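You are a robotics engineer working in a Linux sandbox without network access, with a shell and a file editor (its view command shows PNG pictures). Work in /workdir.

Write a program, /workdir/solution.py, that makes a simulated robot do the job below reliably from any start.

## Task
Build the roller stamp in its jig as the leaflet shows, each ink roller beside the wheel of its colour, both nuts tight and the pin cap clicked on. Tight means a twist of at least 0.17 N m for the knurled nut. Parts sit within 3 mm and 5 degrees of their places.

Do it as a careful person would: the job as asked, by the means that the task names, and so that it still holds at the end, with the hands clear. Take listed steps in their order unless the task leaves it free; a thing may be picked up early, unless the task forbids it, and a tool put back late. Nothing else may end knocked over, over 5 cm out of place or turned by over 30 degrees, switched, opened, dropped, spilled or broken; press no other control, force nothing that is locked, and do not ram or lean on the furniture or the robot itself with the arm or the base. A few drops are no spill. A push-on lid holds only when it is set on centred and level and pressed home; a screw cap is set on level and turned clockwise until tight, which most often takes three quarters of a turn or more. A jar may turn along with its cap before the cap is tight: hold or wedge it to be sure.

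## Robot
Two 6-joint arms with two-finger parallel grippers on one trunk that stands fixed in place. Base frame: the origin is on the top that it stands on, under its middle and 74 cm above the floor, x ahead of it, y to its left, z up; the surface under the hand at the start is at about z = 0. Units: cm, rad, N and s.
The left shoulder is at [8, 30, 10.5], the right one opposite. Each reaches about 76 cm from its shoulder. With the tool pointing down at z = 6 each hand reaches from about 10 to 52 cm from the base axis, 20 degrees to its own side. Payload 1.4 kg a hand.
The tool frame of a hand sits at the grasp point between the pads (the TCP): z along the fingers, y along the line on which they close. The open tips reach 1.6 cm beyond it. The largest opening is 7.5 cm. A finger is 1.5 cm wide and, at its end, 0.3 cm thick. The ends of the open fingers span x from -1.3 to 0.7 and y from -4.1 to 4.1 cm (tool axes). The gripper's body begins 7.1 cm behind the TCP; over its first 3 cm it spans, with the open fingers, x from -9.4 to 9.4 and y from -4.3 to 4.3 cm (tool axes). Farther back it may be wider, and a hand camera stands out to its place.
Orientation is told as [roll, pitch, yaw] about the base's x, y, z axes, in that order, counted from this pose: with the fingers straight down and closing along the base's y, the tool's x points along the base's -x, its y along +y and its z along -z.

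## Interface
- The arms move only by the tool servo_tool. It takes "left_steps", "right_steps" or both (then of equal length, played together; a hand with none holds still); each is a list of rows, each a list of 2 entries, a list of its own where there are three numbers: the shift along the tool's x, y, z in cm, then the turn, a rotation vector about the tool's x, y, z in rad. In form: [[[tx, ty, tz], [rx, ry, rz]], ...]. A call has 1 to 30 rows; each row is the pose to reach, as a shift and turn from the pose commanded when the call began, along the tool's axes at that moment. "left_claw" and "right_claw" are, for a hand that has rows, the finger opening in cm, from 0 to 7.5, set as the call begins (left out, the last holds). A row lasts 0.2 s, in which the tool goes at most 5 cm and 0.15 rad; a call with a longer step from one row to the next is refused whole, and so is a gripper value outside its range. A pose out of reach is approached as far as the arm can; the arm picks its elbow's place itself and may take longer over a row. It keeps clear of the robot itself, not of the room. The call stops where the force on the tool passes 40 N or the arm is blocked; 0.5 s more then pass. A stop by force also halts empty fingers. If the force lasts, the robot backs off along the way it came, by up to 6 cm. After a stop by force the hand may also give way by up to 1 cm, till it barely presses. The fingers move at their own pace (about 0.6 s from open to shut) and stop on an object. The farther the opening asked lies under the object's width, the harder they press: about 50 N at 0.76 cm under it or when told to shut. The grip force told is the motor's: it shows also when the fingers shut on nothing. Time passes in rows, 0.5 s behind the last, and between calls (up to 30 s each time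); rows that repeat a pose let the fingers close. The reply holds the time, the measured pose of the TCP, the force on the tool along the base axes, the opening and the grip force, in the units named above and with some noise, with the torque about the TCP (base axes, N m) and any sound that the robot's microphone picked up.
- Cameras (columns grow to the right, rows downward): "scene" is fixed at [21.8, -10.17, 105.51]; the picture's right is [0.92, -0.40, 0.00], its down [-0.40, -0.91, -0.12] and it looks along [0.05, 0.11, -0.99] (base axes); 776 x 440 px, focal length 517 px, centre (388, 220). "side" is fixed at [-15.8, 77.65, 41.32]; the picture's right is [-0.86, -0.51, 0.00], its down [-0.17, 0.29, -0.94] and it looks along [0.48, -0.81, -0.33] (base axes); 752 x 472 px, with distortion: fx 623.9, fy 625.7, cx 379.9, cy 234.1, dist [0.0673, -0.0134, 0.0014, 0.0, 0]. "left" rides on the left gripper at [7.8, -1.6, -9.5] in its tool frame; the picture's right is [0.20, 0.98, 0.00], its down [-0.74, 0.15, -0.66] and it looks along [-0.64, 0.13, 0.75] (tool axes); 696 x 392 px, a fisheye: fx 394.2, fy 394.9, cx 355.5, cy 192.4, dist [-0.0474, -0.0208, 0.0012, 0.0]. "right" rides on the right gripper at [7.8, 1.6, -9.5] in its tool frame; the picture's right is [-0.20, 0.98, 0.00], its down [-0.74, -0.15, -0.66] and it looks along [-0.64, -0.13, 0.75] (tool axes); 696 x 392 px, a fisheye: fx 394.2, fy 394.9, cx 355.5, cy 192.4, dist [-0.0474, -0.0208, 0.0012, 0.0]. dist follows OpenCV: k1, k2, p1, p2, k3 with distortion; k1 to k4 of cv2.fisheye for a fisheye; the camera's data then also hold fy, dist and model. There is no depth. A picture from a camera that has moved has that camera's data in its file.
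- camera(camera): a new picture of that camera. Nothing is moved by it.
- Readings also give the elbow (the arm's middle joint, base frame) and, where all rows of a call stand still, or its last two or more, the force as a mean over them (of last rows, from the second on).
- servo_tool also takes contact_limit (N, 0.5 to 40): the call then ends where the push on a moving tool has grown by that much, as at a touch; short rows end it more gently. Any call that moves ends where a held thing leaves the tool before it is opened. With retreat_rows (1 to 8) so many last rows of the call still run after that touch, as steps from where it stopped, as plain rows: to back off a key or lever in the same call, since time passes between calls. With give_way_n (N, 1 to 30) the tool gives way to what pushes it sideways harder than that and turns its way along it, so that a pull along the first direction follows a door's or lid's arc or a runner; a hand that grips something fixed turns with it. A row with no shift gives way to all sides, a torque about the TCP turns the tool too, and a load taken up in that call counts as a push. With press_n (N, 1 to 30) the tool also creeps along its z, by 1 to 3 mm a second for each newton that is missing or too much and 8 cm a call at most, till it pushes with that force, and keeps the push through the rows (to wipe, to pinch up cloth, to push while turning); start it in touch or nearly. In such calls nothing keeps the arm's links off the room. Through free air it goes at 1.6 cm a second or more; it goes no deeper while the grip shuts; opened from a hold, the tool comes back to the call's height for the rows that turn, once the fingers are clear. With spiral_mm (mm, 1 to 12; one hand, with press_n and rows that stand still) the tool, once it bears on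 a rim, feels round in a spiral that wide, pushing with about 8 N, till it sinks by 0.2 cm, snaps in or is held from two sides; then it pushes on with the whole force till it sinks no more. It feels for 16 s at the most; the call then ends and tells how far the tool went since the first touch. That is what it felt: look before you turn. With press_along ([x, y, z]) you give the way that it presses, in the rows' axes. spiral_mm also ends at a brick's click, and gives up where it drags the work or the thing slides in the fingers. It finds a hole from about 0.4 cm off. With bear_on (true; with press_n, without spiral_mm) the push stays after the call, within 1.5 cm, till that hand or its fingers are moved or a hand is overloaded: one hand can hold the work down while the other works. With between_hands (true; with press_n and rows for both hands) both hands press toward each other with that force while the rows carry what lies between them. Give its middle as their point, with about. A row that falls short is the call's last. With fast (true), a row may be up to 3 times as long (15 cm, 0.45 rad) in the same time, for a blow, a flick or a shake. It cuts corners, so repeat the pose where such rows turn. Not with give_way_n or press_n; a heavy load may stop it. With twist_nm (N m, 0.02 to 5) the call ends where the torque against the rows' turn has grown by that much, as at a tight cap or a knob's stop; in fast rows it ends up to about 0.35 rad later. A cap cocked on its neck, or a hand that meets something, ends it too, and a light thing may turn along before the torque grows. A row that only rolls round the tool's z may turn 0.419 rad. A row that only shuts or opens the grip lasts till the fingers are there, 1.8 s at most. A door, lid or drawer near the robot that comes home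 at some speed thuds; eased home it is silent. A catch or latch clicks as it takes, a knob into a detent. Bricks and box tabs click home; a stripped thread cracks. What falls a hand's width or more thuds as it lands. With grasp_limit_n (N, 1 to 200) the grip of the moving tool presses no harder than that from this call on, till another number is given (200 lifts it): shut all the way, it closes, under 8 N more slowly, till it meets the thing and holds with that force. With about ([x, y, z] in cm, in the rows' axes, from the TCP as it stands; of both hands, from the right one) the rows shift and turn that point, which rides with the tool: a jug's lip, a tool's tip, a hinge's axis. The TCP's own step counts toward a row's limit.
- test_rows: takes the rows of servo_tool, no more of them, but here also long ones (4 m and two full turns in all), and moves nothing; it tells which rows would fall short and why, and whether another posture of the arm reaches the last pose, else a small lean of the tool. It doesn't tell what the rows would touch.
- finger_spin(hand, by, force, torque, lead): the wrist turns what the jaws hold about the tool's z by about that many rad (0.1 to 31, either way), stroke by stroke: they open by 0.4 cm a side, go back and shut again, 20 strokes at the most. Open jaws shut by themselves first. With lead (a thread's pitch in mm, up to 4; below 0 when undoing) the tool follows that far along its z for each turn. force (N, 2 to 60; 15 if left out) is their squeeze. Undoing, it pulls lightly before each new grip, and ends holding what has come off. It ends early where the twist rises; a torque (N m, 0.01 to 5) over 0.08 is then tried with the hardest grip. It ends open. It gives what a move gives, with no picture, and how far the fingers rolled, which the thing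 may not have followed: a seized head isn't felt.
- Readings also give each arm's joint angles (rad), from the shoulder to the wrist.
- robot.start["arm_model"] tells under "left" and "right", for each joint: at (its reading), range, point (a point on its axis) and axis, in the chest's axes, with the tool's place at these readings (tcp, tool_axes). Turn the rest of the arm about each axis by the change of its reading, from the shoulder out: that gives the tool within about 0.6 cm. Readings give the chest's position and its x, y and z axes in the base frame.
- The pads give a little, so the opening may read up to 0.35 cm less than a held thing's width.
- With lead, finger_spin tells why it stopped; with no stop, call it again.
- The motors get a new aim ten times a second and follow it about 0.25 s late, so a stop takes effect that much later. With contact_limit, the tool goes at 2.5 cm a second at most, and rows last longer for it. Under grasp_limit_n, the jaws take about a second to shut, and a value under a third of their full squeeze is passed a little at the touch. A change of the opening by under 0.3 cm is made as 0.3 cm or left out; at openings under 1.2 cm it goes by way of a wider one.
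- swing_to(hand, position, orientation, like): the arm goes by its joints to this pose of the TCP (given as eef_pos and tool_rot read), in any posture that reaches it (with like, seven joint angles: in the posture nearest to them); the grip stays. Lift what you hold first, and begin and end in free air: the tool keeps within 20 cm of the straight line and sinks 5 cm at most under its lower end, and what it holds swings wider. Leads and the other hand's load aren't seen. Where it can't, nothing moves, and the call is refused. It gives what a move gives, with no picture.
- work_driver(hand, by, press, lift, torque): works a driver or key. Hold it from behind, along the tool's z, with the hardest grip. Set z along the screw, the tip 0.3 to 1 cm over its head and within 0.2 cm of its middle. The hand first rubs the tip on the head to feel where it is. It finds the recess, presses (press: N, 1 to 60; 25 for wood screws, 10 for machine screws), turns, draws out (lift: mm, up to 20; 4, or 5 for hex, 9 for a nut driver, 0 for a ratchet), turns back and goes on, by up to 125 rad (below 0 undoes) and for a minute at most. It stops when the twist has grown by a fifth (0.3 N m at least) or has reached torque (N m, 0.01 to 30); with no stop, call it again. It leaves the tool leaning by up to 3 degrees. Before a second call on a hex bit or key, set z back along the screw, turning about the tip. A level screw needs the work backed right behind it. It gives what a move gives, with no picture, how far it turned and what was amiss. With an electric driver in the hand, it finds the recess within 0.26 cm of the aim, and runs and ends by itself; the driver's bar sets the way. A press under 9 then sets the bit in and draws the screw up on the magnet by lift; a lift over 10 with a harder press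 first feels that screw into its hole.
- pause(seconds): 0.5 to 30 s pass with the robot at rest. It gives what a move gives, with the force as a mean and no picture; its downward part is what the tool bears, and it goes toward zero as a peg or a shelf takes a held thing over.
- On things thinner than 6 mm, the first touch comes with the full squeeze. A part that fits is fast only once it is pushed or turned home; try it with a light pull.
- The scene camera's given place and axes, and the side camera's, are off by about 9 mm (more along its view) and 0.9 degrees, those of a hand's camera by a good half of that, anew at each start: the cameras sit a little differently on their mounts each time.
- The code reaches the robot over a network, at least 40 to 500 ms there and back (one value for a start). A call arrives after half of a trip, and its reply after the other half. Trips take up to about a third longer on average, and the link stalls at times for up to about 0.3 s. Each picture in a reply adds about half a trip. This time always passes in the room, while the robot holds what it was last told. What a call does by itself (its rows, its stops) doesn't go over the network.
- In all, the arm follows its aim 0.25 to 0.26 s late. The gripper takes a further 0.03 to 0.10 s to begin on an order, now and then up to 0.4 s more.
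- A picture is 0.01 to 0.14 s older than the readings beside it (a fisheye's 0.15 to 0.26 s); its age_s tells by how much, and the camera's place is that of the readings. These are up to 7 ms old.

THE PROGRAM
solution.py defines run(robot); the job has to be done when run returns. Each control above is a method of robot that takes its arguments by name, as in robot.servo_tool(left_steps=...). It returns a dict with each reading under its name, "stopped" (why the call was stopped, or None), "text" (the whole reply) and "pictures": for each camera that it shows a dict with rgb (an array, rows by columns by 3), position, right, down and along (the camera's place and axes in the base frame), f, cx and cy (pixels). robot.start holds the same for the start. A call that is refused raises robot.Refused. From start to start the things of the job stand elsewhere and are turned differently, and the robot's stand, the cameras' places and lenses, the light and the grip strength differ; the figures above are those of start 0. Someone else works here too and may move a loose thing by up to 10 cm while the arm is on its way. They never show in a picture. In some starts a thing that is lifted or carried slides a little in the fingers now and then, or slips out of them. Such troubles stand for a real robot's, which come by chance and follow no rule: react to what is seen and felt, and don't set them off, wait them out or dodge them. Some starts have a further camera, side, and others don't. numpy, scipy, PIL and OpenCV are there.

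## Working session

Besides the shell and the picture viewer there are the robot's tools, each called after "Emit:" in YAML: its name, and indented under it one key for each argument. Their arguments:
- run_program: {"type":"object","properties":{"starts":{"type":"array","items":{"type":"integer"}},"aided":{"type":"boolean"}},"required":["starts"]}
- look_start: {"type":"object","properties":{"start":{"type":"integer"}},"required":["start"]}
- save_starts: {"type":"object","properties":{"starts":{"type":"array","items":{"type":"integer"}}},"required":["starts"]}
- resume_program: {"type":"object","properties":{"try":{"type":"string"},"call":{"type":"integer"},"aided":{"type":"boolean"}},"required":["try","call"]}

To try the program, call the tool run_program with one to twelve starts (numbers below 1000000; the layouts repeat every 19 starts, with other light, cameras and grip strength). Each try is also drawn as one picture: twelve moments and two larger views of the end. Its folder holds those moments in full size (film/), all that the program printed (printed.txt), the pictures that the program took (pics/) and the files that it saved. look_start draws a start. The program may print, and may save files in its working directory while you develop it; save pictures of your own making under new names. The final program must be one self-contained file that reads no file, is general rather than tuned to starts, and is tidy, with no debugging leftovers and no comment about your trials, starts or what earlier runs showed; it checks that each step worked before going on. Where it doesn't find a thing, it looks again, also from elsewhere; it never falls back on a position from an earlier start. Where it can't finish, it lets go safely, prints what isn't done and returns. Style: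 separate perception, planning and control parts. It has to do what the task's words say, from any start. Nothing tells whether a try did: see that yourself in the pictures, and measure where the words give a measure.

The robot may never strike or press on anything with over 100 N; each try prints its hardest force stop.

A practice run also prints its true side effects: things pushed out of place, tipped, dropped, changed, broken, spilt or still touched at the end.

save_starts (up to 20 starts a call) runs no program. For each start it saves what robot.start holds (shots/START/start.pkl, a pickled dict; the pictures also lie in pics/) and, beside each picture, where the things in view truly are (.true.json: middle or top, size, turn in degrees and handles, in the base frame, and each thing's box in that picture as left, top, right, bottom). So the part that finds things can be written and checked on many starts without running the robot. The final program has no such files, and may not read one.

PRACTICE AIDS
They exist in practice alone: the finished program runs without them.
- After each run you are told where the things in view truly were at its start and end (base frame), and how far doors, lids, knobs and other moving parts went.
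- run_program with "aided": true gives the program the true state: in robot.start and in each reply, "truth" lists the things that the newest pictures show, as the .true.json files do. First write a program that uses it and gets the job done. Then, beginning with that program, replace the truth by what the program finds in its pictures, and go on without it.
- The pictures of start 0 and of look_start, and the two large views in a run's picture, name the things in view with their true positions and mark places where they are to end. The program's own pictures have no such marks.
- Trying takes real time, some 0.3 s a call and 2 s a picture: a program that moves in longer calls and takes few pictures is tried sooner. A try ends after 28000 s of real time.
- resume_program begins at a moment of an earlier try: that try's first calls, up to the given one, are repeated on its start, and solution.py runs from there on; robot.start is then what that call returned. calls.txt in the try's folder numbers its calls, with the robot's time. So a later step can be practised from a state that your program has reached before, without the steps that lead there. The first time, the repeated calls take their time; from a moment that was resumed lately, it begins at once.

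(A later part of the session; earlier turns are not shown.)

```bash
cd /workdir; cat src/35_finding.py; cat src/20_things.py
```

```text
# ======================================================================================
# Perception: finding things on the table
# ======================================================================================

Sighting = namedtuple("Sighting", "shape pose score")
TONE_WEIGHTS = np.array([0.5, 1.0, 1.0])


def top_view(view, height, step):
    """The tones as seen from above on the plane at a height, where they show, and each pixel's place."""
    x, y = np.meshgrid(np.arange(-5, 72, step), np.arange(-62, 78, step))
    places = np.stack([x, y, np.full_like(x, height)], -1)
    pixels = view.pixels(places)
    return sample(view.tones, pixels), view.camera.shows(pixels), places


def disc(radius):
    return cv2.getStructuringElement(cv2.MORPH_ELLIPSE, (2 * round(radius) + 1,) * 2)


def peaks(image, least, radius, most):
    """The rows and columns of an image's highest local peaks."""
    found = np.argwhere((image > least) & (image >= cv2.dilate(image, disc(radius))))
    return tuple(found[np.argsort(-image[tuple(found.T)])[:most]].T)


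def material_mask(tones, material, step):
    """The pixels of a top view that may show a material."""
    tones = cv2.GaussianBlur(tones, (0, 0), 0.15 / step)
    if material == "black":
        darkness = cv2.morphologyEx(tones[..., 0], cv2.MORPH_BLACKHAT, np.ones((round(5 / step),) * 2, np.uint8))
        return (darkness > 0.42) & (tones[..., 0] < -0.45) & (np.hypot(tones[..., 1], tones[..., 2]) < 0.25)
    hue = unit(np.array(MATERIALS[material].tones[1:]))
    along, across = tones[..., 1:] @ hue, tones[..., 1:] @ [-hue[1], hue[0]]
    return (along > (0.13 if material == "brown" else 0.2)) & (np.abs(across) < 0.04 + 0.22 * along)


def window(view, solids):
    """A grid of pixels over some solids and a margin round them, and their size in pixels."""
    corners = view.pixels(np.vstack([solid.corners for solid in solids]))
    low, high = corners.min(0), corners.max(0)
    size = (high - low).min()
    return np.stack(np.meshgrid(*np.linspace(low - 0.2 * size - 1, high + 0.2 * size + 1, 26).T), -1), size


def expected_tones(view, solids, pixels):
    """The tones that solids in the base frame would give to a grid of pixels (nan where they could
    be anything), as bright as they show within their range; and which solid each pixel shows."""
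    hit, _ = nearest_solid(moved(solids, inverse(view.pose)), view.camera.rays(pixels.reshape(-1, 2)))
    hit, light = hit.reshape(pixels.shape[:2]), sample(view.tones[..., 0], pixels)
    tones = np.zeros((*hit.shape, 3))
    for k in np.unique(hit[hit >= 0]):
        tone, spread, _ = MATERIALS.get(solids[k].material, Material([np.nan] * 3))
        tones[hit == k] = np.clip(light[hit == k].mean(), tone[0] - spread, tone[0] + spread), *tone[1:]
    return tones, hit


def resemblance(view, solids, around, slack):
    """How well the picture correlates with these solids on their surroundings (1 at best), and
    at which shift in pixels; `slack` is the largest shift tried, as a share of their size."""
    pixels, size = window(view, solids)
    expected, hit = expected_tones(view, [*solids, *around], pixels)
    known = np.isfinite(expected[..., 0]) & view.camera.shows(pixels)
    if (known & (hit >= 0) & (hit < len(solids))).sum() < 30:
        return 0.0, np.zeros(2)
    expected, cell = np.nan_to_num(expected, nan=-0.5), (pixels[1, 1] - pixels[0, 0])[::-1]
    expected = np.dstack([ndimage.gaussian_filter(expected[..., k], blur / cell + 0.3)
                          for k, blur in enumerate((0.5, 1.1, 1.1))])
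    shifts = np.array(list(product(np.linspace(-1, 1, 7), repeat=2))) * slack * size
    a, b = expected[known], sample(view.tones, pixels[known] + shifts[:, None])
    a, b = ((tones - tones.mean(-2, keepdims=True)) * TONE_WEIGHTS for tones in (a, b))
    scores = np.sum(a * b, axis=(1, 2)) / np.sqrt(np.sum(a * a) * np.sum(b * b, axis=(1, 2)) + 1e-9)
    return float(scores.max() * known.mean() ** 0.3), shifts[scores.argmax()]


def presence(view, solids, around):
    """How much better the picture fits with these solids than without (-1 to 1); None if they wouldn't show."""
    pixels, _ = window(view, solids)
    (there, hit), (gone, _) = (expected_tones(view, things, pixels) for things in ([*solids, *around], around))
    telling = (hit >= 0) & (hit < len(solids)) & np.isfinite(there + gone).all(-1) & view.camera.shows(pixels)
    if telling.sum() < 35:
        return None
    seen = sample(view.tones, pixels)[telling]
    near, far = (np.linalg.norm((tones[telling] - seen) * TONE_WEIGHTS, axis=1).mean() for tones in (there, gone))
    return (far - near) / (far + near)


def in_sight(view, points, around):
    """Whether points within the robot's reach show in the picture, from above and past the solids around."""
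    local = apply(inverse(view.pose), points)
    _, depth = nearest_solid(moved(around, inverse(view.pose)), unit(local))
    near = (np.hypot(points[:, 0] - 6, np.abs(points[:, 1]) - 30) < 62) & (unit(points - view.pose[:3, 3])[:, 2] < -0.42)
    return near & view.camera.shows(view.camera.project(local)) & (depth > np.linalg.norm(local, axis=1))


def sight(view, shape, middle, around):
    """The best match for an upright round part whose middle is near a point."""
    for slack in (0.27, 0.08):
        score, shift = resemblance(view, moved(shape.solids, flat_pose(*middle[:2])), around, slack)
        middle = view.ground(view.pixels(middle) + shift, middle[2])
        if score < 0.45:
            break
    return Sighting(shape, flat_pose(*middle[:2]), score)


def find_round_parts(view, shapes, around, step=0.2):
    """Upright round parts that the picture seems to show; `around` are solids known to be there."""
    tops = {height: top_view(view, height, step) for height in (0.9, 4.5, 7.5)}
    sightings = []
    for shape in shapes:
        patch = np.mean([material_mask(tones, shape.material, step) & shown
                         for height, (tones, shown, _) in tops.items() if height < max(shape.height, 1)], axis=0)
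        core, halo = (cv2.filter2D(patch, -1, kernel / kernel.sum())
                      for kernel in (disc(shape.radius / step), disc((shape.radius + 1) / step)))
        places = tops[0.9][2][peaks(cv2.GaussianBlur(core - halo, (0, 0), 0.3 / step), 0.1, shape.radius / step, 100)]
        places[:, 2] = shape.height / 2
        sightings += [sight(view, shape, middle, around) for middle in places[in_sight(view, places, around)][:20]]
    return distinct([part for part in sightings if part.score > 0.62 and stands_free(part, around)])


def stands_free(part, around):
    points = part.pose[:3, 3] + np.outer([0.3, PLATE_REST], UP)
    return all(solid.distance(points).min() > max(part.shape.radius - 0.6, 0.5) for solid in around)


def rivals(one, other):
    """Whether two sightings are too near each other to be two things."""
    if one.shape is other.shape:
        return apart(one.pose, other.pose) < max(1.7 * one.shape.radius, 0.55 * one.shape.height)
    return apart(one.pose, other.pose) < max(one.shape.radius, other.shape.radius)


def distinct(sightings):
    """The best of each group of sightings that claim the same place."""
    kept = []
    for new in sorted(sightings, key=lambda sighting: -sighting.score):
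        if not any(rivals(new, old) for old in kept):
            kept.append(new)
    return kept


def find_jig(view, step=0.3):
    """The pose of the jig's wooden board, but for half a turn; None if it doesn't show."""
    tones, shown, places = top_view(view, 1.0, step)
    wood = np.float32(material_mask(tones, "wood", step) & shown)
    evidence = (shown & (tones[..., 0] > -0.85)) * (2 * wood - 1)
    grid = np.stack(np.meshgrid(*[np.arange(-45, 46) * step] * 2, [0.0]), -1)[:, :, 0]
    best = []
    for yaw in np.arange(-np.pi / 2, np.pi / 2, 0.04):
        x, y, _ = np.abs(np.moveaxis(grid @ rot(UP * yaw), -1, 0))
        board, rim = (x < 4.0) & (y < 10.5), (x < 5.5) & (y < 12.0)
        sign = np.where(board, (x > 2.8) | (y > 9.0), -1.0 * rim).astype(np.float32)
        scores = cv2.filter2D(evidence, -1, sign, borderType=cv2.BORDER_CONSTANT)
        filled = cv2.filter2D(wood, -1, np.maximum(sign, 0), borderType=cv2.BORDER_CONSTANT) / np.maximum(sign, 0).sum()
        scores = np.where(filled > 0.35, scores / np.abs(sign).sum(), 0)
        best.append((scores.max(), *places.reshape(-1, 3)[scores.argmax(), :2], yaw))
    return flat_pose(*max(best)[1:]) if max(best)[0] > 0.4 else None


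def find_leaflet(view, jig):
    """The leaflet that stands beyond the jig, from the lines of its print."""
    points, ways = leaflet_lines()
    shifts = np.array(list(product(np.arange(12, 24, 0.3), np.arange(-20, 20, 0.4), [0.0]))) + jig[:3, 3]
    lines, best = view.slants_within(2), []
    for yaw in np.arange(-0.3, 0.3, 0.02):
        turned = apply(flat_pose(0, 0, yaw), np.array([points, points + ways]))
        dx, dy = np.diff(view.pixels(turned + shifts.mean(0)), axis=0)[0].T
        slant = np.round(np.arctan2(dx, -dy) * 8 / np.pi).astype(int) % 8
        column, row = np.clip(view.pixels(turned[0] + shifts[:, None]) + 1.5, 0, view.camera.size + 1).astype(int).T
        scores = lines[slant[:, None], row, column].mean(0)
        best.append((scores.max(), *shifts[scores.argmax(), :2], yaw))
    return flat_pose(*max(best)[1:])


def find_plate(view, around, step=0.1):
    """The side plate, from the row of its three holes, its outline and its plain face; an empty list if it doesn't show."""
    tones, shown, places = top_view(view, PLATE_REST + PLATE.height, step)
    ring = cv2.circle(np.zeros((21, 21), np.uint8), (10, 10), 9, 1, 1)
    light, colour = cv2.GaussianBlur(tones[..., 0], (0, 0), 1.5), np.hypot(tones[..., 1], tones[..., 2])
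    dots = np.where(shown & (cv2.dilate(colour, ring) < 0.3), cv2.erode(light, ring) - light, 0)
    found = peaks(dots, 0.04, 4, 600)
    clear = in_sight(view, places[found] + UP * 0.2, around)
    holes, strength = places[found][clear], dots[found][clear]
    rows = []
    for a, b in np.argwhere(np.abs(np.linalg.norm(holes[:, None] - holes, axis=2) - (AXLE.y - POST.y)) < 0.45):
        misses = np.linalg.norm(holes - holes[a] - (holes[b] - holes[a]) * (AXLE.y - PIN.y) / (AXLE.y - POST.y), axis=1)
        if misses.min() < 0.35:
            (x, y, _), (dx, dy, _) = (holes[a] + holes[b]) / 2, holes[a] - holes[b]
            rows.append((strength[[a, b, misses.argmin()]].min(), x, y, np.arctan2(-dx, dy)))
    sightings = []
    for _, *rough in sorted(rows)[-5:]:
        def at(x):
            return flat_pose(*(rough + x * [0.15, 0.15, 0.02]), PLATE_REST)

        fit = fit_outline(view, [PLATE.solids], lambda x: [inverse(view.pose) @ at(x)], 3, moved(around, inverse(view.pose)))
        face = view.pixels(apply(at(fit.x), [[(x, y, PLATE.height) for y in np.arange(-5, 1.5, 0.25)] for x in (-0.8, 0, 0.8)]))
        merit = fit.support - sample(view.slants.max(0), face).mean()
        sightings += [Sighting(PLATE, at(fit.x), 0.6 + 0.4 * merit)] if merit > 0.38 and fit.count > 30 else []
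    return distinct(sightings)


def find_bare_spots(view, places, radius):
    """Whether the picture shows nothing but table top within a radius of each place."""
    grid = np.array(list(product(np.linspace(-radius, radius, 21), np.linspace(-radius, radius, 21), [0.0])))
    pixels = view.pixels(places[:, None] + grid)
    tones = sample(view.tones, pixels)
    even = np.abs(tones - np.median(tones, axis=1, keepdims=True)).max((1, 2)) < 0.3
    return even & view.camera.shows(pixels).all(1) & (np.abs(np.median(tones, axis=1)).max(1) < 0.6)


def fit_camera(view, solids):
    """The pose of a fixed camera, from solids whose places are known; as told if they don't show."""
    spread = np.array([1.0, 1.0, 1.5, 0.016, 0.016, 0.016])
    fit = fit_outline(view, [solids], lambda x: [inverse(view.camera.told @ small_pose(x * spread))], 6)
    return view.camera.told @ small_pose(fit.x * spread * (fit.support > 0.6))


def fit_load(view, shape, held, mount, fixed):
    """The pose of a part in the tool's axes, where it was last known at `held` but may have slid or
    swung since, and how well the picture supports that. If too little of it could show, it stays as known."""
    pinch, down = pose((0, 0, TIP[2] - 0.5)), -held[:3, 2]

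    def attempt(drop, spread):
        def at(x):
            return pinch @ small_pose(x * spread) @ inverse(pinch) @ shifted(held, down * drop)

        fit = fit_outline(view, [shape.solids], lambda x: [inverse(mount) @ at(x)], 6, fixed)
        return at(fit.x), fit.support * (fit.count >= 15), fit.count

    near = attempt(0.0, [0.15, 0.04, 0.12, 0.008, 0.03, 0.008])
    if near[2] < 15:
        return held, 1.0
    if near[1] > 0.65:
        return near[:2]
    far = [attempt(drop, [0.5, 0.04, 0.5, 0.015, 0.12, 0.015]) for drop in np.arange(0, shape.height - shape.pinch, 1.0)]
    best = max(far, key=lambda result: result[1])
    return (best if best[1] > near[1] + 0.08 else near)[:2]
# ======================================================================================
# The things of the job: their looks, their sizes and the leaflet's order
# ======================================================================================

# Tones are brightness, red over green and green over blue (logarithms, against the table top).
Material = namedtuple("Material", "tones light_spread hue_spread", defaults=(0.25, 0.087))
MATERIALS = {
    "table": Material((0.0, 0.0, 0.0), 0.2),
    "wood": Material((-0.3, 0.25, 0.32), 0.15),
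    "stop": Material((-0.75, 0.3, 0.17), 0.15),
    "steel": Material((0.0, -0.03, -0.06), 0.6),
    "rod": Material((-0.35, 0.0, 0.0), 0.6),
    "finger": Material((-1.1, 0.0, 0.0)),
    "black": Material((-1.1, -0.03, -0.06)),
    "bore": Material((-1.5, 0.0, 0.0), 0.3, 0.2),
    "hub": Material((0.15, 0.0, 0.0), 0.2),
    "tread": Material((-0.4, 0.15, 0.15)),
    "brass": Material((-0.4, 0.15, 0.6), 0.6, 0.15),
    "thread": Material((-1.3, 0.2, 0.75), 0.3, 0.2),
    "gloss": Material((-0.45, 0.25, 0.04), 0.6, 0.25),
    "brown": Material((-0.65, 0.3, 0.06), 0.4),
    "red": Material((-0.6, 0.95, 0.0)),
    "yellow": Material((-0.25, 0.14, 0.85)),
    "green": Material((-0.55, -0.63, 0.46)),
    "blue": Material((-0.5, -0.37, -0.55)),
    "purple": Material((-0.45, 0.35, -0.68)),
}
COLOURS = ("red", "yellow", "green", "blue", "purple")

# The jig's frame has its origin on the table under the stamp, and y along the stamp.
Rod = namedtuple("Rod", "y radius top")
AXLE, PIN, POST = Rod(6.25, 0.4, 12.3), Rod(2.57, 0.3, 12.4), Rod(-6.25, 0.4, 12.3)
RODS = (AXLE, PIN, POST)
FLOOR, COLLAR, PITCH, DECK, THREAD_PITCH = 1.6, 0.35, 1.9, 11.6, 0.125


def board_solids():
    """The jig: a board with six stops, between which the stamp's frame has a little play."""
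    solids = [box((-3.97, 3.97), (-10.48, 10.48), (0, 1.16), "wood")]
    for end in (-1, 1):
        solids.append(box((-1.18, 1.18), (7.83 * end, 9.09 * end), (1.16, 1.57), "stop"))
        for side in (-1, 1):
            solids.append(box((1.6 * side, 2.78 * side), (3.81 * end, 6.19 * end), (1.16, 1.57), "stop"))
            solids.append(drum(0.31, (1.16, 1.31), "steel", (9.6 * end,), 3.0 * side, sides=12))
    return solids


def frame_solids():
    rods = [drum(rod.radius - np.array([0, 0, 0.11]), (FLOOR, rod.top - 0.25, rod.top), "rod", (rod.y,), sides=16)
            for rod in RODS]
    return rods + [drum(1.6, (1.16, FLOOR), "steel", (AXLE.y, POST.y)),
                   drum(0.8, (FLOOR, FLOOR + COLLAR), ys=(AXLE.y,), traced=False, sides=12)]


# The leaflet's origin is on the table under the middle of its lower edge; its sheet leans back.
SHEET = pose(axes=rot([0, 0.59, 0]))


def leaflet_solid():
    """The leaflet with the room under it."""
    sheet = apply(SHEET, list(product([-0.15], (-21.3, 21.3), (0.0, 32.2))))
    return Solid(np.vstack([sheet, sheet * [1, 1, 0] + [2.0, 0, 0]]), traced=False)


def leaflet_lines():
    """Points on the lines that frame the leaflet's lower panels, and the way that each line runs."""
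    rows = [(0, y, z, 0, 1, 0) for z in (1.6, 10.3, 19.0) for y in np.arange(-20, 20.1, 1.0)]
    columns = [(0, 8.08 * k, z, 0, 0, 1) for k in np.arange(-2.5, 3) for z in np.arange(2, 19, 0.8)
               if z > 10.3 or k not in (-1.5, 0.5)]
    lines = np.array(rows + columns, float)
    return apply(SHEET, lines[:, :3]), apply(SHEET, lines[:, 3:])


def stand_solids():
    """The robot's mast and the feet of its arms, in the base frame."""
    solids = [drum(5.6, (0, 5.0), traced=False, sides=12), drum(4.2, (5.0, 30.0), x=-1.0, traced=False, sides=12)]
    for y in (-30.0, 30.0):
        solids += [box((2.3, 9.7), (y - 10.2, y + 10.2), (0, 0.6), traced=False),
                   drum(4.8, (0, 14.0), ys=(y,), x=6.0, traced=False, sides=12)]
    return solids


BOARD, FRAME, LEAFLET, STAND = board_solids(), frame_solids(), [leaflet_solid()], stand_solids()

# Roughly the room round the arms' feet that the robot doesn't let a hand enter.
GUARDS = [guard for y in (-30.0, 30.0) for guard in
          (capsule((6, y - 7.9, 3), (6, y + 7.9, 3), 5.3, 120), capsule((6, y, 0), (6, y, 9.3), 7.3, 120))]

# Rough hulls of what stands on either side of this kit, from the jig: stamps, another kit and its leaflet.
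NEIGHBOURS = [box((20, 33), (23, 37), (0, 4), traced=False), box((-30, 15), (-87, -41), (0, 4), traced=False),
              leaflet_solid().moved(pose((15, -62, 0)))]


def bore(radius, height, y=0.0, material="bore"):
    return drum(radius, (height, height + 0.01), material, (y,), sides=20)


class Shape:
    """A kind of part, with its origin under its middle; the fingertips go `pinch` above that.

    Its looks are `solids`, or `mounted` where they differ on the stamp.
    """

    def __init__(self, name, material, radius, height, pinch, solids, ys=(0.0,), mounted=None):
        self.name, self.material, self.solids, self.mounted = name, material, solids, mounted or solids
        self.radius, self.height, self.pinch = radius, height, pinch
        self.hull = drum(radius, (0, height), ys=ys, sides=12, traced=False)


WHEELS = [Shape(f"{colour} wheel", colour, 2.45, 1.2, 0.15, [
    drum(2.3, (0, 1.19), "tread", traced=False), drum(2.15, (1.19, 1.2), colour), bore(0.45, 1.2)])
    for colour in COLOURS]
ROLLERS = [Shape(f"{colour} roller", colour, 1.2, 1.9, 0.4, [
    drum((1.05, 1.2, 1.2, 1.05), (0.28, 0.4, 1.5, 1.62), colour), drum(0.78, (0.04, 1.86), "hub"), bore(0.36, 1.86)])
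    for colour in COLOURS]
SPACER = Shape("spacer", "black", 1.0, 0.7, 0.05, [drum(1.0, (0.04, 0.66), "black"), drum(0.45, (0.66, 0.67), traced=False)])
GRIP = Shape("grip", "brown", 1.5, 9.6, 4.0, [
    drum((1.42, 1.45, 1.43), (0.02, 4.8, 9.57), "brown"), drum(1.43, (9.57, 9.58), "gloss"), bore(0.49, 9.58)])
PLATE = Shape("side plate", "steel", 1.6, 0.4, -0.4, [
    drum(1.6, (0.39, 0.4), "steel", (AXLE.y, POST.y)), drum(1.59, (0, 0.39), "stop", (AXLE.y, POST.y), traced=False),
    *(bore(rod.radius + 0.045, 0.4, rod.y) for rod in RODS)],
    ys=(AXLE.y, POST.y), mounted=[drum(1.6, (0, 0.4), "steel", (AXLE.y, POST.y))])
NUT = Shape("nut", "brass", 1.2, 1.2, 0.25, [
    drum(1.2, (0.03, 1.14), "brass"), drum(1.2, (1.14, 1.15), "brass"), bore(0.42, 1.15, material="thread")])
CAP = Shape("pin cap", "black", 0.7, 1.4, 0.35, [drum((0.7, 0.7, 0.5, 0.2), (0.03, 1.2, 1.32, 1.4), "black")])

# The side plate is laid out on two joined bars of this height.
PLATE_REST = 1.2
BARS = [box((-1.95, 1.95), (3.7 * end, 4.7 * end), (0, PLATE_REST), "wood", False) for end in (-1, 1)] + [
    box((-0.65, 0.65), (-3.7, 3.7), (0, 0.6), traced=False)]


class Step(namedtuple("Step", "shape y seat top")):
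    """A part with the place of its origin in the jig, and the height at which it meets its rod."""

    @property
    def rest(self):
        """The height at which the part stays when it's let go."""
        return self.top - 0.12 if self.shape is NUT else self.seat + 0.1 * (self.shape is CAP)


def leaflet_steps():
    steps = []
    for level, wheel in enumerate(WHEELS):
        seat = FLOOR + COLLAR + level * PITCH
        if level:
            steps.append(Step(SPACER, AXLE.y, seat - SPACER.height, AXLE.top))
        steps.append(Step(wheel, AXLE.y, seat, AXLE.top))
    steps += [Step(roller, PIN.y, FLOOR + level * PITCH, PIN.top) for level, roller in enumerate(ROLLERS)]
    return steps + [Step(GRIP, POST.y, FLOOR, POST.top), Step(PLATE, 0.0, DECK - PLATE.height, AXLE.top + 0.3),
                    Step(NUT, AXLE.y, DECK, AXLE.top), Step(NUT, POST.y, DECK, POST.top), Step(CAP, PIN.y, DECK, PIN.top)]


STEPS = leaflet_steps()

# Sections through a finger, from its tip: z, front x, back x, inner y and outer y.
FINGER = ((1.58, 0.72, -0.49, -0.013, 0.29), (-1.1, 0.72, -2.865, 0.074, 0.763),
          (-4.77, 0.7, -6.14, 0.318, 2.306), (-6.3, 0.75, -9.4, 0.35, 2.5))
TIP = np.array([0.12, 0.0, FINGER[0][0]])


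@lru_cache(maxsize=None)
def finger_slabs(side):
    return [Solid(np.array([(x, side * y, z) for z, front, back, inner, outer in FINGER[k:k + 2]
                            for x, y in ((front, inner), (front, outer), (back, inner), (back, outer - 0.1))]),
                  *(("finger", True) if k < 2 else ("any", False))) for k in range(3)]


def finger_solids(width, traced=False):
    """What a hand's camera sees of its own gripper, in the tool's axes."""
    slabs = [slab.moved(pose((0, side * width / 2, 0)), traced and slab.traced)
             for side in (-1, 1) for slab in finger_slabs(side)]
    return slabs + [box((-9.4, 0.9), (-4.5, 4.5), (-9, -5.7), traced=False)]


PARKED = np.array([-1.0, -0.6, 2.0, 1.3, np.pi / 2, 0.0])


def arm_solids(kinematics, joints):
    """Rough hulls of an arm's links and its gripper, in the base frame."""
    tool, hinges = kinematics.chain(joints)
    links = [capsule(a, b, 4.6) for a, b in zip(hinges, hinges[1:])]
    return links + moved([box((-9.4, 10.0), (-4.5, 4.5), (-16, -5.7), traced=False), *finger_solids(7.5)], tool)


def camera_mount(side):
    """The pose in which a hand's camera is meant to sit on the tool."""
    place = np.array([7.8, -1.6 if side == "left" else 1.6, -9.5])
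    along, right = -unit(place + 0.34 * UP), unit(np.cross(UP, place))
    return pose(place, np.column_stack([right, np.cross(along, right), along]))
```

```bash
cd /workdir; cat src/65_hand.py
```

```text
# ======================================================================================
# Control: what a hand does with the parts
# ======================================================================================

class Hand(Arm):
    """An arm that knows the table: it travels round things, lands exactly and measures what it sees."""

    STIFFNESS = np.array([60.0, 60.0, 60.0, 40.0, 10.0, 10.0])
    FULL_GRIP, FIRM_GRIP, LIGHT_GRIP = 200, 42, 10
    SNUG, TIGHT = 0.12, 0.27

    # Where to aim beside a rod, in turn, while a part doesn't go on: x, y and (for the plate) yaw.
    SEARCH = ((0, 0, 0), (0, 0, 0), (0.13, 0, 0), (-0.13, 0, 0), (0, 0.13, 0.012), (0, -0.13, -0.012))

    def __init__(self, robot, side, table):
        super().__init__(robot, side, table.calibration)
        self.table = table
        self.mount_views = 0
        self.shape = self.held = self.origin = None
        self.way_out = None
        self.on_rod = False
        self.torques = []

    # ---- Moving ----

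    def joints_for(self, tool):
        return self.kinematics.solve(tool)[0]

    def travel(self, joints, width=None):
        spheres = hand_spheres(self.side, round(max(self.width, width or 0.0), 1))
        if self.shape:
            spheres = np.vstack([spheres, load_spheres(self.shape, self.held)])
        self.follow(route(self.kinematics, self.joints, joints, spheres, self.table.obstacles(self.side)), width, rest=0)

    def fold(self):
        """Goes to the parking place without knowing the table: up, in, and round at that height."""
        raised = self.joints + [0, -0.35, 0, 0, 0, 0]
        corners = [self.joints, raised, np.r_[raised[0], PARKED[1:]], PARKED]
        self.follow(joint_path(corners))
        self.anchor()

    def park(self):
        if np.abs(self.joints - PARKED).max() > 0.1:
            self.travel(PARKED)
            self.anchor()

    def slide(self, tool, pace=0.8, rest=1):
        """Goes straight to a pose, by `pace` cm a row."""
        shift = (self.tool - tool)[:3, 3]
        shares = np.linspace(1, 0, int(np.linalg.norm(shift) / pace) + 2)[1:]
        self.follow(self.joints_for(np.array([shifted(tool, shift * share) for share in shares])), rest=rest)

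    def land(self, tool, width=None):
        """Comes down to a pose with every joint already moving the way that it goes on from there."""
        joints = self.joints_for(tool)
        onward = joints - self.joints_for(shifted(tool, UP * 0.8))
        way = np.where(np.abs(onward) > 0.002, np.sign(onward), 1.0)
        start = joints - way * np.maximum(np.abs(onward), 0.012)
        if np.abs(start - self.joints).max() > 0.06:
            self.travel(start, width)
        else:
            self.follow([start], width, rest=0)
        self.follow(np.linspace(start, joints, 3)[1:])
        if np.linalg.norm((self.tool - tool)[:3, 3]) > 1.2:
            raise Mishap(f"something holds up the {self.side} hand")
        self.command = self.command + 0.6 * np.clip(self.joints - joints, -0.01, 0.01)

    def rise(self):
        """Goes back up from between the things that it has reached into."""
        way_out, self.way_out = self.way_out, None
        if way_out is not None:
            self.slide(way_out, 1.2, rest=0)

    # ---- Looking ----

    def look(self):
        view = super().look()
        if self.mount_views < 4 and self.shape is None and self.way_out is None:
            self.mount_views += self.calibration.learn_mount(view)
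        return view

    def own_solids(self, view):
        """The fingers, and what they hold, in the base frame as a picture of this hand has them."""
        solids = finger_solids(self.width) + (moved(self.shape.solids, self.held) if self.shape else [])
        return moved(solids, view.pose @ inverse(self.calibration.mount(self.side)), False)

    def beside_jig(self, view):
        """What may hide the jig or show behind it, in the camera's axes."""
        return moved(self.own_solids(view) + self.table.fixtures() + self.table.hulls(), inverse(view.pose))

    def measure_jig(self, view, step=None):
        """Whether the stamp shows as it should; with a step, the height of that part is measured too."""
        return self.calibration.learn_jig(view, self.table.stamp(step), self.beside_jig(view), step)

    def measure_part(self, view, part):
        """The part in its exact place; None if its outline doesn't show where it's expected."""
        around = self.own_solids(view) + self.table.structures() + self.table.hulls([part])
        exact = self.calibration.learn_part(view, part, moved(around, inverse(view.pose)))
        if exact is None:
            return None
        self.table.replace(part, part := part._replace(pose=exact))
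        return part

    def measure_load(self, view):
        """Finds how the load sits in the fingers, and that it still does."""
        if not self.holds():
            raise Mishap(f"the {self.shape.name} is not in the fingers")
        mount = self.calibration.mount(self.side)
        around = moved(self.table.structures() + self.table.hulls(), inverse(view.pose))
        held, support = fit_load(view, self.shape, self.held, mount, moved(finger_solids(self.width), inverse(mount)) + around)
        if support < 0.4:
            raise Mishap(f"the {self.shape.name} does not sit in the fingers as it should")
        self.held = held

    def holds(self):
        return self.shape is not None and -0.45 < self.width - 2 * self.shape.radius < 0.25

    def judge(self, view, step):
        """Whether a picture shows the step's part on its rod; None if it can't tell."""
        solids = moved(step.shape.mounted, self.calibration.frame() @ pose((0, step.y, step.rest)))
        gain = presence(view, solids, self.own_solids(view) + self.table.structures() + self.table.hulls())
        return None if gain is None or abs(gain) < 0.1 else bool(gain > 0)

    # ---- Taking parts and setting them down ----

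    def confirm(self, part):
        """The part as a close look finds it."""
        view = self.look()
        self.table.survey(view, self.own_solids(view))
        near = [other for other in self.table.parts(part.shape) if apart(other.pose, part.pose) < 2.0]
        exact = self.measure_part(view, max(near, key=self.table.credit, default=part))
        if exact is None:
            self.table.doubted.append(part)
            raise Mishap(f"the {part.shape.name} is not where it was seen")
        return exact

    def squeeze(self, shape, force):
        """Closes on a part. The fingers aren't told to shut, as they would flick away a part that slips."""
        self.grip(2 * shape.radius - 0.8, grasp_limit_n=force)

    def take(self, pick):
        shape, clear, tried = pick.part.shape, headroom(pick.part.shape), list(self.table.tried)
        self.table.tried.append(pick)
        self.land(plan_first_look(self.kinematics, pick, self.table.obstacles(self.side)), pick.opening)
        part = self.confirm(pick.part)
        picks = plan_picks(self.kinematics, self.side, pick.tilt, part, self.table.obstacles(self.side, [part]), tried)
        if not picks:
            raise Mishap(f"there is no room to take the {shape.name}")
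        self.table.tried[-1] = pick = min(picks, key=lambda other: other.cost + 5 * abs(wrap(other.yaw - pick.yaw)))
        self.land(shifted(grasp(part, pick.tilt, pick.yaw), UP * (clear + 0.6)), pick.opening)
        part = self.measure_part(self.look(), part) or part
        tool = grasp(part, pick.tilt, pick.yaw)
        if apart(tool, self.tool) > 0.08:
            self.land(shifted(tool, UP * (clear + 0.6)))
        self.way_out = shifted(tool, UP * (clear + 1.4))
        self.slide(tool, 0.5, rest=2)
        short = (self.tool - tool)[2, 3]
        bearing = self.reply[f"{self.side}_mean force"][2] > 4.5
        if short > (0.4 if bearing else 0.9):
            raise Mishap(f"the fingers met something beside the {shape.name}")
        if short > 0.12 and not bearing:
            self.send([self.aim(self.joints_for(shifted(tool, -UP * 0.6 * short)), self.way)] * 2)
        for force in (self.LIGHT_GRIP, 22, self.FULL_GRIP):
            self.squeeze(shape, force)
        self.shape, self.held = shape, inverse(self.tool) @ part.pose
        self.held[1, 3] = 0.0
        if not self.holds():
            self.release()
            raise Mishap(f"the fingers did not close on the {shape.name}")
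        self.table.replace(part)
        self.table.taken += 1
        self.origin = pick._replace(part=part)
        self.slide(shifted(tool, UP * 3.0), 1.0)
        self.way_out, meant = None, self.held
        self.measure_load(self.look())
        if abs((self.held - meant)[0] @ [0, 0, shape.pinch, 1]) > 0.55:
            raise Mishap(f"the {shape.name} has slid to the fingers' edge")

    def release(self):
        self.grip(2 * self.shape.radius + 0.8)
        self.shape, self.on_rod = None, False

    def set_down(self, way):
        """Stands the load on the table, as the reverse of a pick."""
        axes = grasp(way.part, way.tilt, way.yaw)[:3, :3] @ self.held[:3, :3]
        tool = flat_pose(*way.part.pose[:2, 3], heading(axes), way.part.pose[2, 3]) @ inverse(self.held)
        self.land(shifted(tool, UP * 3.0))
        self.way_out = shifted(tool, UP * (headroom(self.shape) + 1.5))
        self.slide(tool, 0.5, rest=2)
        self.release()
        self.table.loose.append(way.part)
        self.rise()

    def withdraw(self):
        """Lets go of what it holds where that is safe, and parks."""
        if self.holds() and not self.on_rod:
            self.rise()
            self.set_down(self.origin)
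        if self.shape or self.width < 1.0 or self.reply[f"{self.side}_grip_force"] > 2.0:
            self.grip(max(self.width + 0.8, 3.0))
        self.shape, self.on_rod = None, False
        self.rise()
        self.park()

    # ---- Working at the rods ----

    def over(self, step, yaw, height, beside=(0, 0, 0), held=None):
        """The tool's pose for a part at a height on its rod."""
        x, y, turn = beside
        return self.calibration.frame() @ flat_pose(x, step.y + y, yaw + turn, height) @ inverse(self.held if held is None else held)

    def load_offset(self, step):
        """Where the load is, from the top of its rod."""
        return apply(inverse(self.calibration.frame()), (self.tool @ self.held)[:3, 3]) - [0, step.y, step.top]

    def choose_place(self, step):
        places = plan_places(self.kinematics, self.side, inverse(self.held), step, self.calibration.frame(),
                             self.table.obstacles(self.side))
        if not places:
            raise Mishap(f"the {step.shape.name} can't be brought to its rod in this grasp")
        return places[0]

    def hover(self, step, place, beside):
        """Brings the load just over its rod, as exactly as the camera tells."""
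        for aside in (beside, (-0.7, 0.7, 0), (-0.7, -0.7, 0)):
            self.land(self.over(step, place.yaw, step.top + 1.0 + 0.2 * step.shape.height, aside))
            view = self.look()
            self.measure_load(view)
            if self.measure_jig(view):
                break
        else:
            raise Mishap("the stamp does not show as it should")
        for _ in range(3):
            self.land(self.over(step, place.yaw, step.top + 0.4, beside))
            if np.linalg.norm(self.load_offset(step)[:2] - beside[:2]) < 0.07:
                break

    def thread(self, step):
        """Brings the load onto its rod, and returns the way that it's placed."""
        place = self.choose_place(step)
        depth = 0.3 if step.shape is NUT else min(1.2, step.top - step.seat + 0.1)
        for beside in self.SEARCH:
            self.hover(step, place, beside)
            self.way_out = self.over(step, place.yaw, step.top + 1.5)
            self.slide(self.over(step, place.yaw, step.top - depth, beside), 0.3, rest=2)
            self.calibration.expect_frame_moved()
            if step.shape is NUT or self.load_offset(step)[2] < -0.5 * depth:
                self.on_rod = True
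                return place
            self.rise()
        raise Mishap(f"the {step.shape.name} does not go onto its rod")

    def mount(self, step):
        """Puts the load on its rod and lets go; tells whether a picture shows it there (None: unsure)."""
        place = self.thread(step)
        if step.shape is NUT:
            self.pinch(NUT, self.LIGHT_GRIP)
            self.turn(step, (place.yaw, place.yaw - place.sweep), step.top - 0.3)
            place = place._replace(yaw=place.yaw - place.sweep)
        elif step.shape is not CAP:
            self.slide(self.over(step, place.yaw, place.release + 0.05), 0.7, rest=2)
        self.way_out = self.over(step, place.yaw, step.top + 1.5)
        self.release()
        self.slide(shifted(self.tool, UP * 1.5), 1.0)
        view = self.look()
        self.measure_jig(view, step)
        self.rise()
        return self.judge(view, step)

    def turn(self, step, corners, height=None, rest=1):
        """Swings the tool round a rod, from yaw to yaw."""
        yaws = joint_path(np.array(corners)[:, None], 0.12)[:, 0]
        self.follow(self.joints_for(np.array([self.over(step, yaw, height or step.seat) for yaw in yaws])), rest=rest)

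    def straddle(self, step, tilt, margin):
        """Brings the open fingers round a part that is on its rod."""
        self.held = inverse(shifted(hold(step.shape, tilt, 0.0), UP * 0.08))
        place = self.choose_place(step)
        self.land(self.over(step, place.yaw, step.top + 1.5), 2 * (step.shape.radius + margin))
        if not self.measure_jig(self.look(), step):
            raise Mishap("the stamp does not show as it should")
        self.land(self.over(step, place.yaw, step.top + 1.2))
        self.way_out = self.over(step, place.yaw, step.top + 1.5)
        self.slide(self.over(step, place.yaw, step.seat), 0.5)
        return place

    def nudge(self, step, yaw, by):
        """Turns clockwise by a little and returns the twist against that (N m): what the last joint feels
        beyond what it usually does."""
        self.turn(step, (yaw, yaw - by), rest=2)
        along = self.tool[:3, 2]
        self.torques.append(along @ self.reply[f"{self.side}_torque"] / along[2])
        return self.torques[-1] - np.percentile(self.torques, 40)

    def pinch(self, shape, force):
        """Grips a part on its rod."""
        self.squeeze(shape, force)
        if abs(self.width - 2 * shape.radius) > 0.45:
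            raise Mishap(f"the {shape.name} is not on its rod")

    def wrench(self, step, yaw, end):
        """One stroke with a firm grip; returns the yaw reached and whether the nut is tight. A seated nut creeps
        out of pads that slip round it, so the steps are short and the grip is renewed while the nut resists."""
        self.pinch(NUT, self.FIRM_GRIP)
        twist, strained = 0.0, 0
        while twist < self.SNUG and yaw > end + 0.4:
            yaw, twist = yaw - 0.14, self.nudge(step, yaw, 0.14)
        while (strained or twist >= self.SNUG) and twist < self.TIGHT and yaw > end + 0.05:
            if (strained := strained + 1) % 5 == 0:
                self.grip(2 * NUT.radius + 0.8)
                self.pinch(NUT, self.FIRM_GRIP)
            yaw, twist = yaw - 0.05, self.nudge(step, yaw, 0.05)
        return yaw, twist >= self.TIGHT

    def tighten(self, step, tilt):
        """Runs a nut down stroke by stroke; while it's far from its seat with a light grip, which also rights it."""
        place = self.straddle(step, tilt, 0.9)
        start, end, opening = place.yaw - 0.08, place.yaw - place.sweep, 2 * NUT.radius + 1.2
        loose = (self.calibration.part_height() - step.seat - 0.27) * 2 * np.pi / THREAD_PITCH
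        level, turned, self.torques = self.over(step, start, step.seat)[2, 3], 0.0, []
        for k in range(4):
            self.nudge(step, place.yaw - 0.02 * k, 0.02)
        while True:
            if turned + start - end < loose:
                self.pinch(NUT, self.LIGHT_GRIP)
                self.turn(step, (start, yaw := end))
            else:
                yaw, tight = self.wrench(step, start, end)
                if tight:
                    break
            if (turned := turned + start - yaw) > 50:
                raise Mishap("the nut does not get tight")
            self.grip(opening)
            self.turn(step, (yaw, place.yaw, start))
            self.held = self.held @ pose(UP * 0.5 * min(self.tool[2, 3] - level + 0.05, 0.0))
        self.send([self.reading] * 2)
        self.grip(opening)
        self.way_out = shifted(self.tool, UP * 2.2)
        self.rise()
        self.calibration.expect_frame_moved()
        if self.measure_jig(self.look(), step) and self.calibration.part_height() > step.seat + 0.3:
            raise Mishap("the nut has stuck above the side plate")

    def click(self, step, tilt):
        """Pushes the cap straight down, harder and harder, until it's heard to snap."""
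        self.straddle(step, tilt, 0.4)
        self.pinch(CAP, self.FULL_GRIP)
        base, heard = self.command, ""
        lever = jacobian(lambda joints: (self.kinematics.forward(joints) @ self.held)[2, 3] / 100, self.joints)
        for force in range(6, 34, 3):
            pushing = base - lever * force / self.STIFFNESS
            self.send([*np.linspace(self.command, pushing, 3)[1:], pushing, pushing])
            heard = self.reply.get("heard") or ""
            if "snap" in heard:
                break
        self.send(np.linspace(self.command, base, 6)[1:])
        self.grip(2 * CAP.radius + 0.8)
        self.rise()
        if "snap" not in heard:
            raise Mishap("the pin cap does not click on")
```

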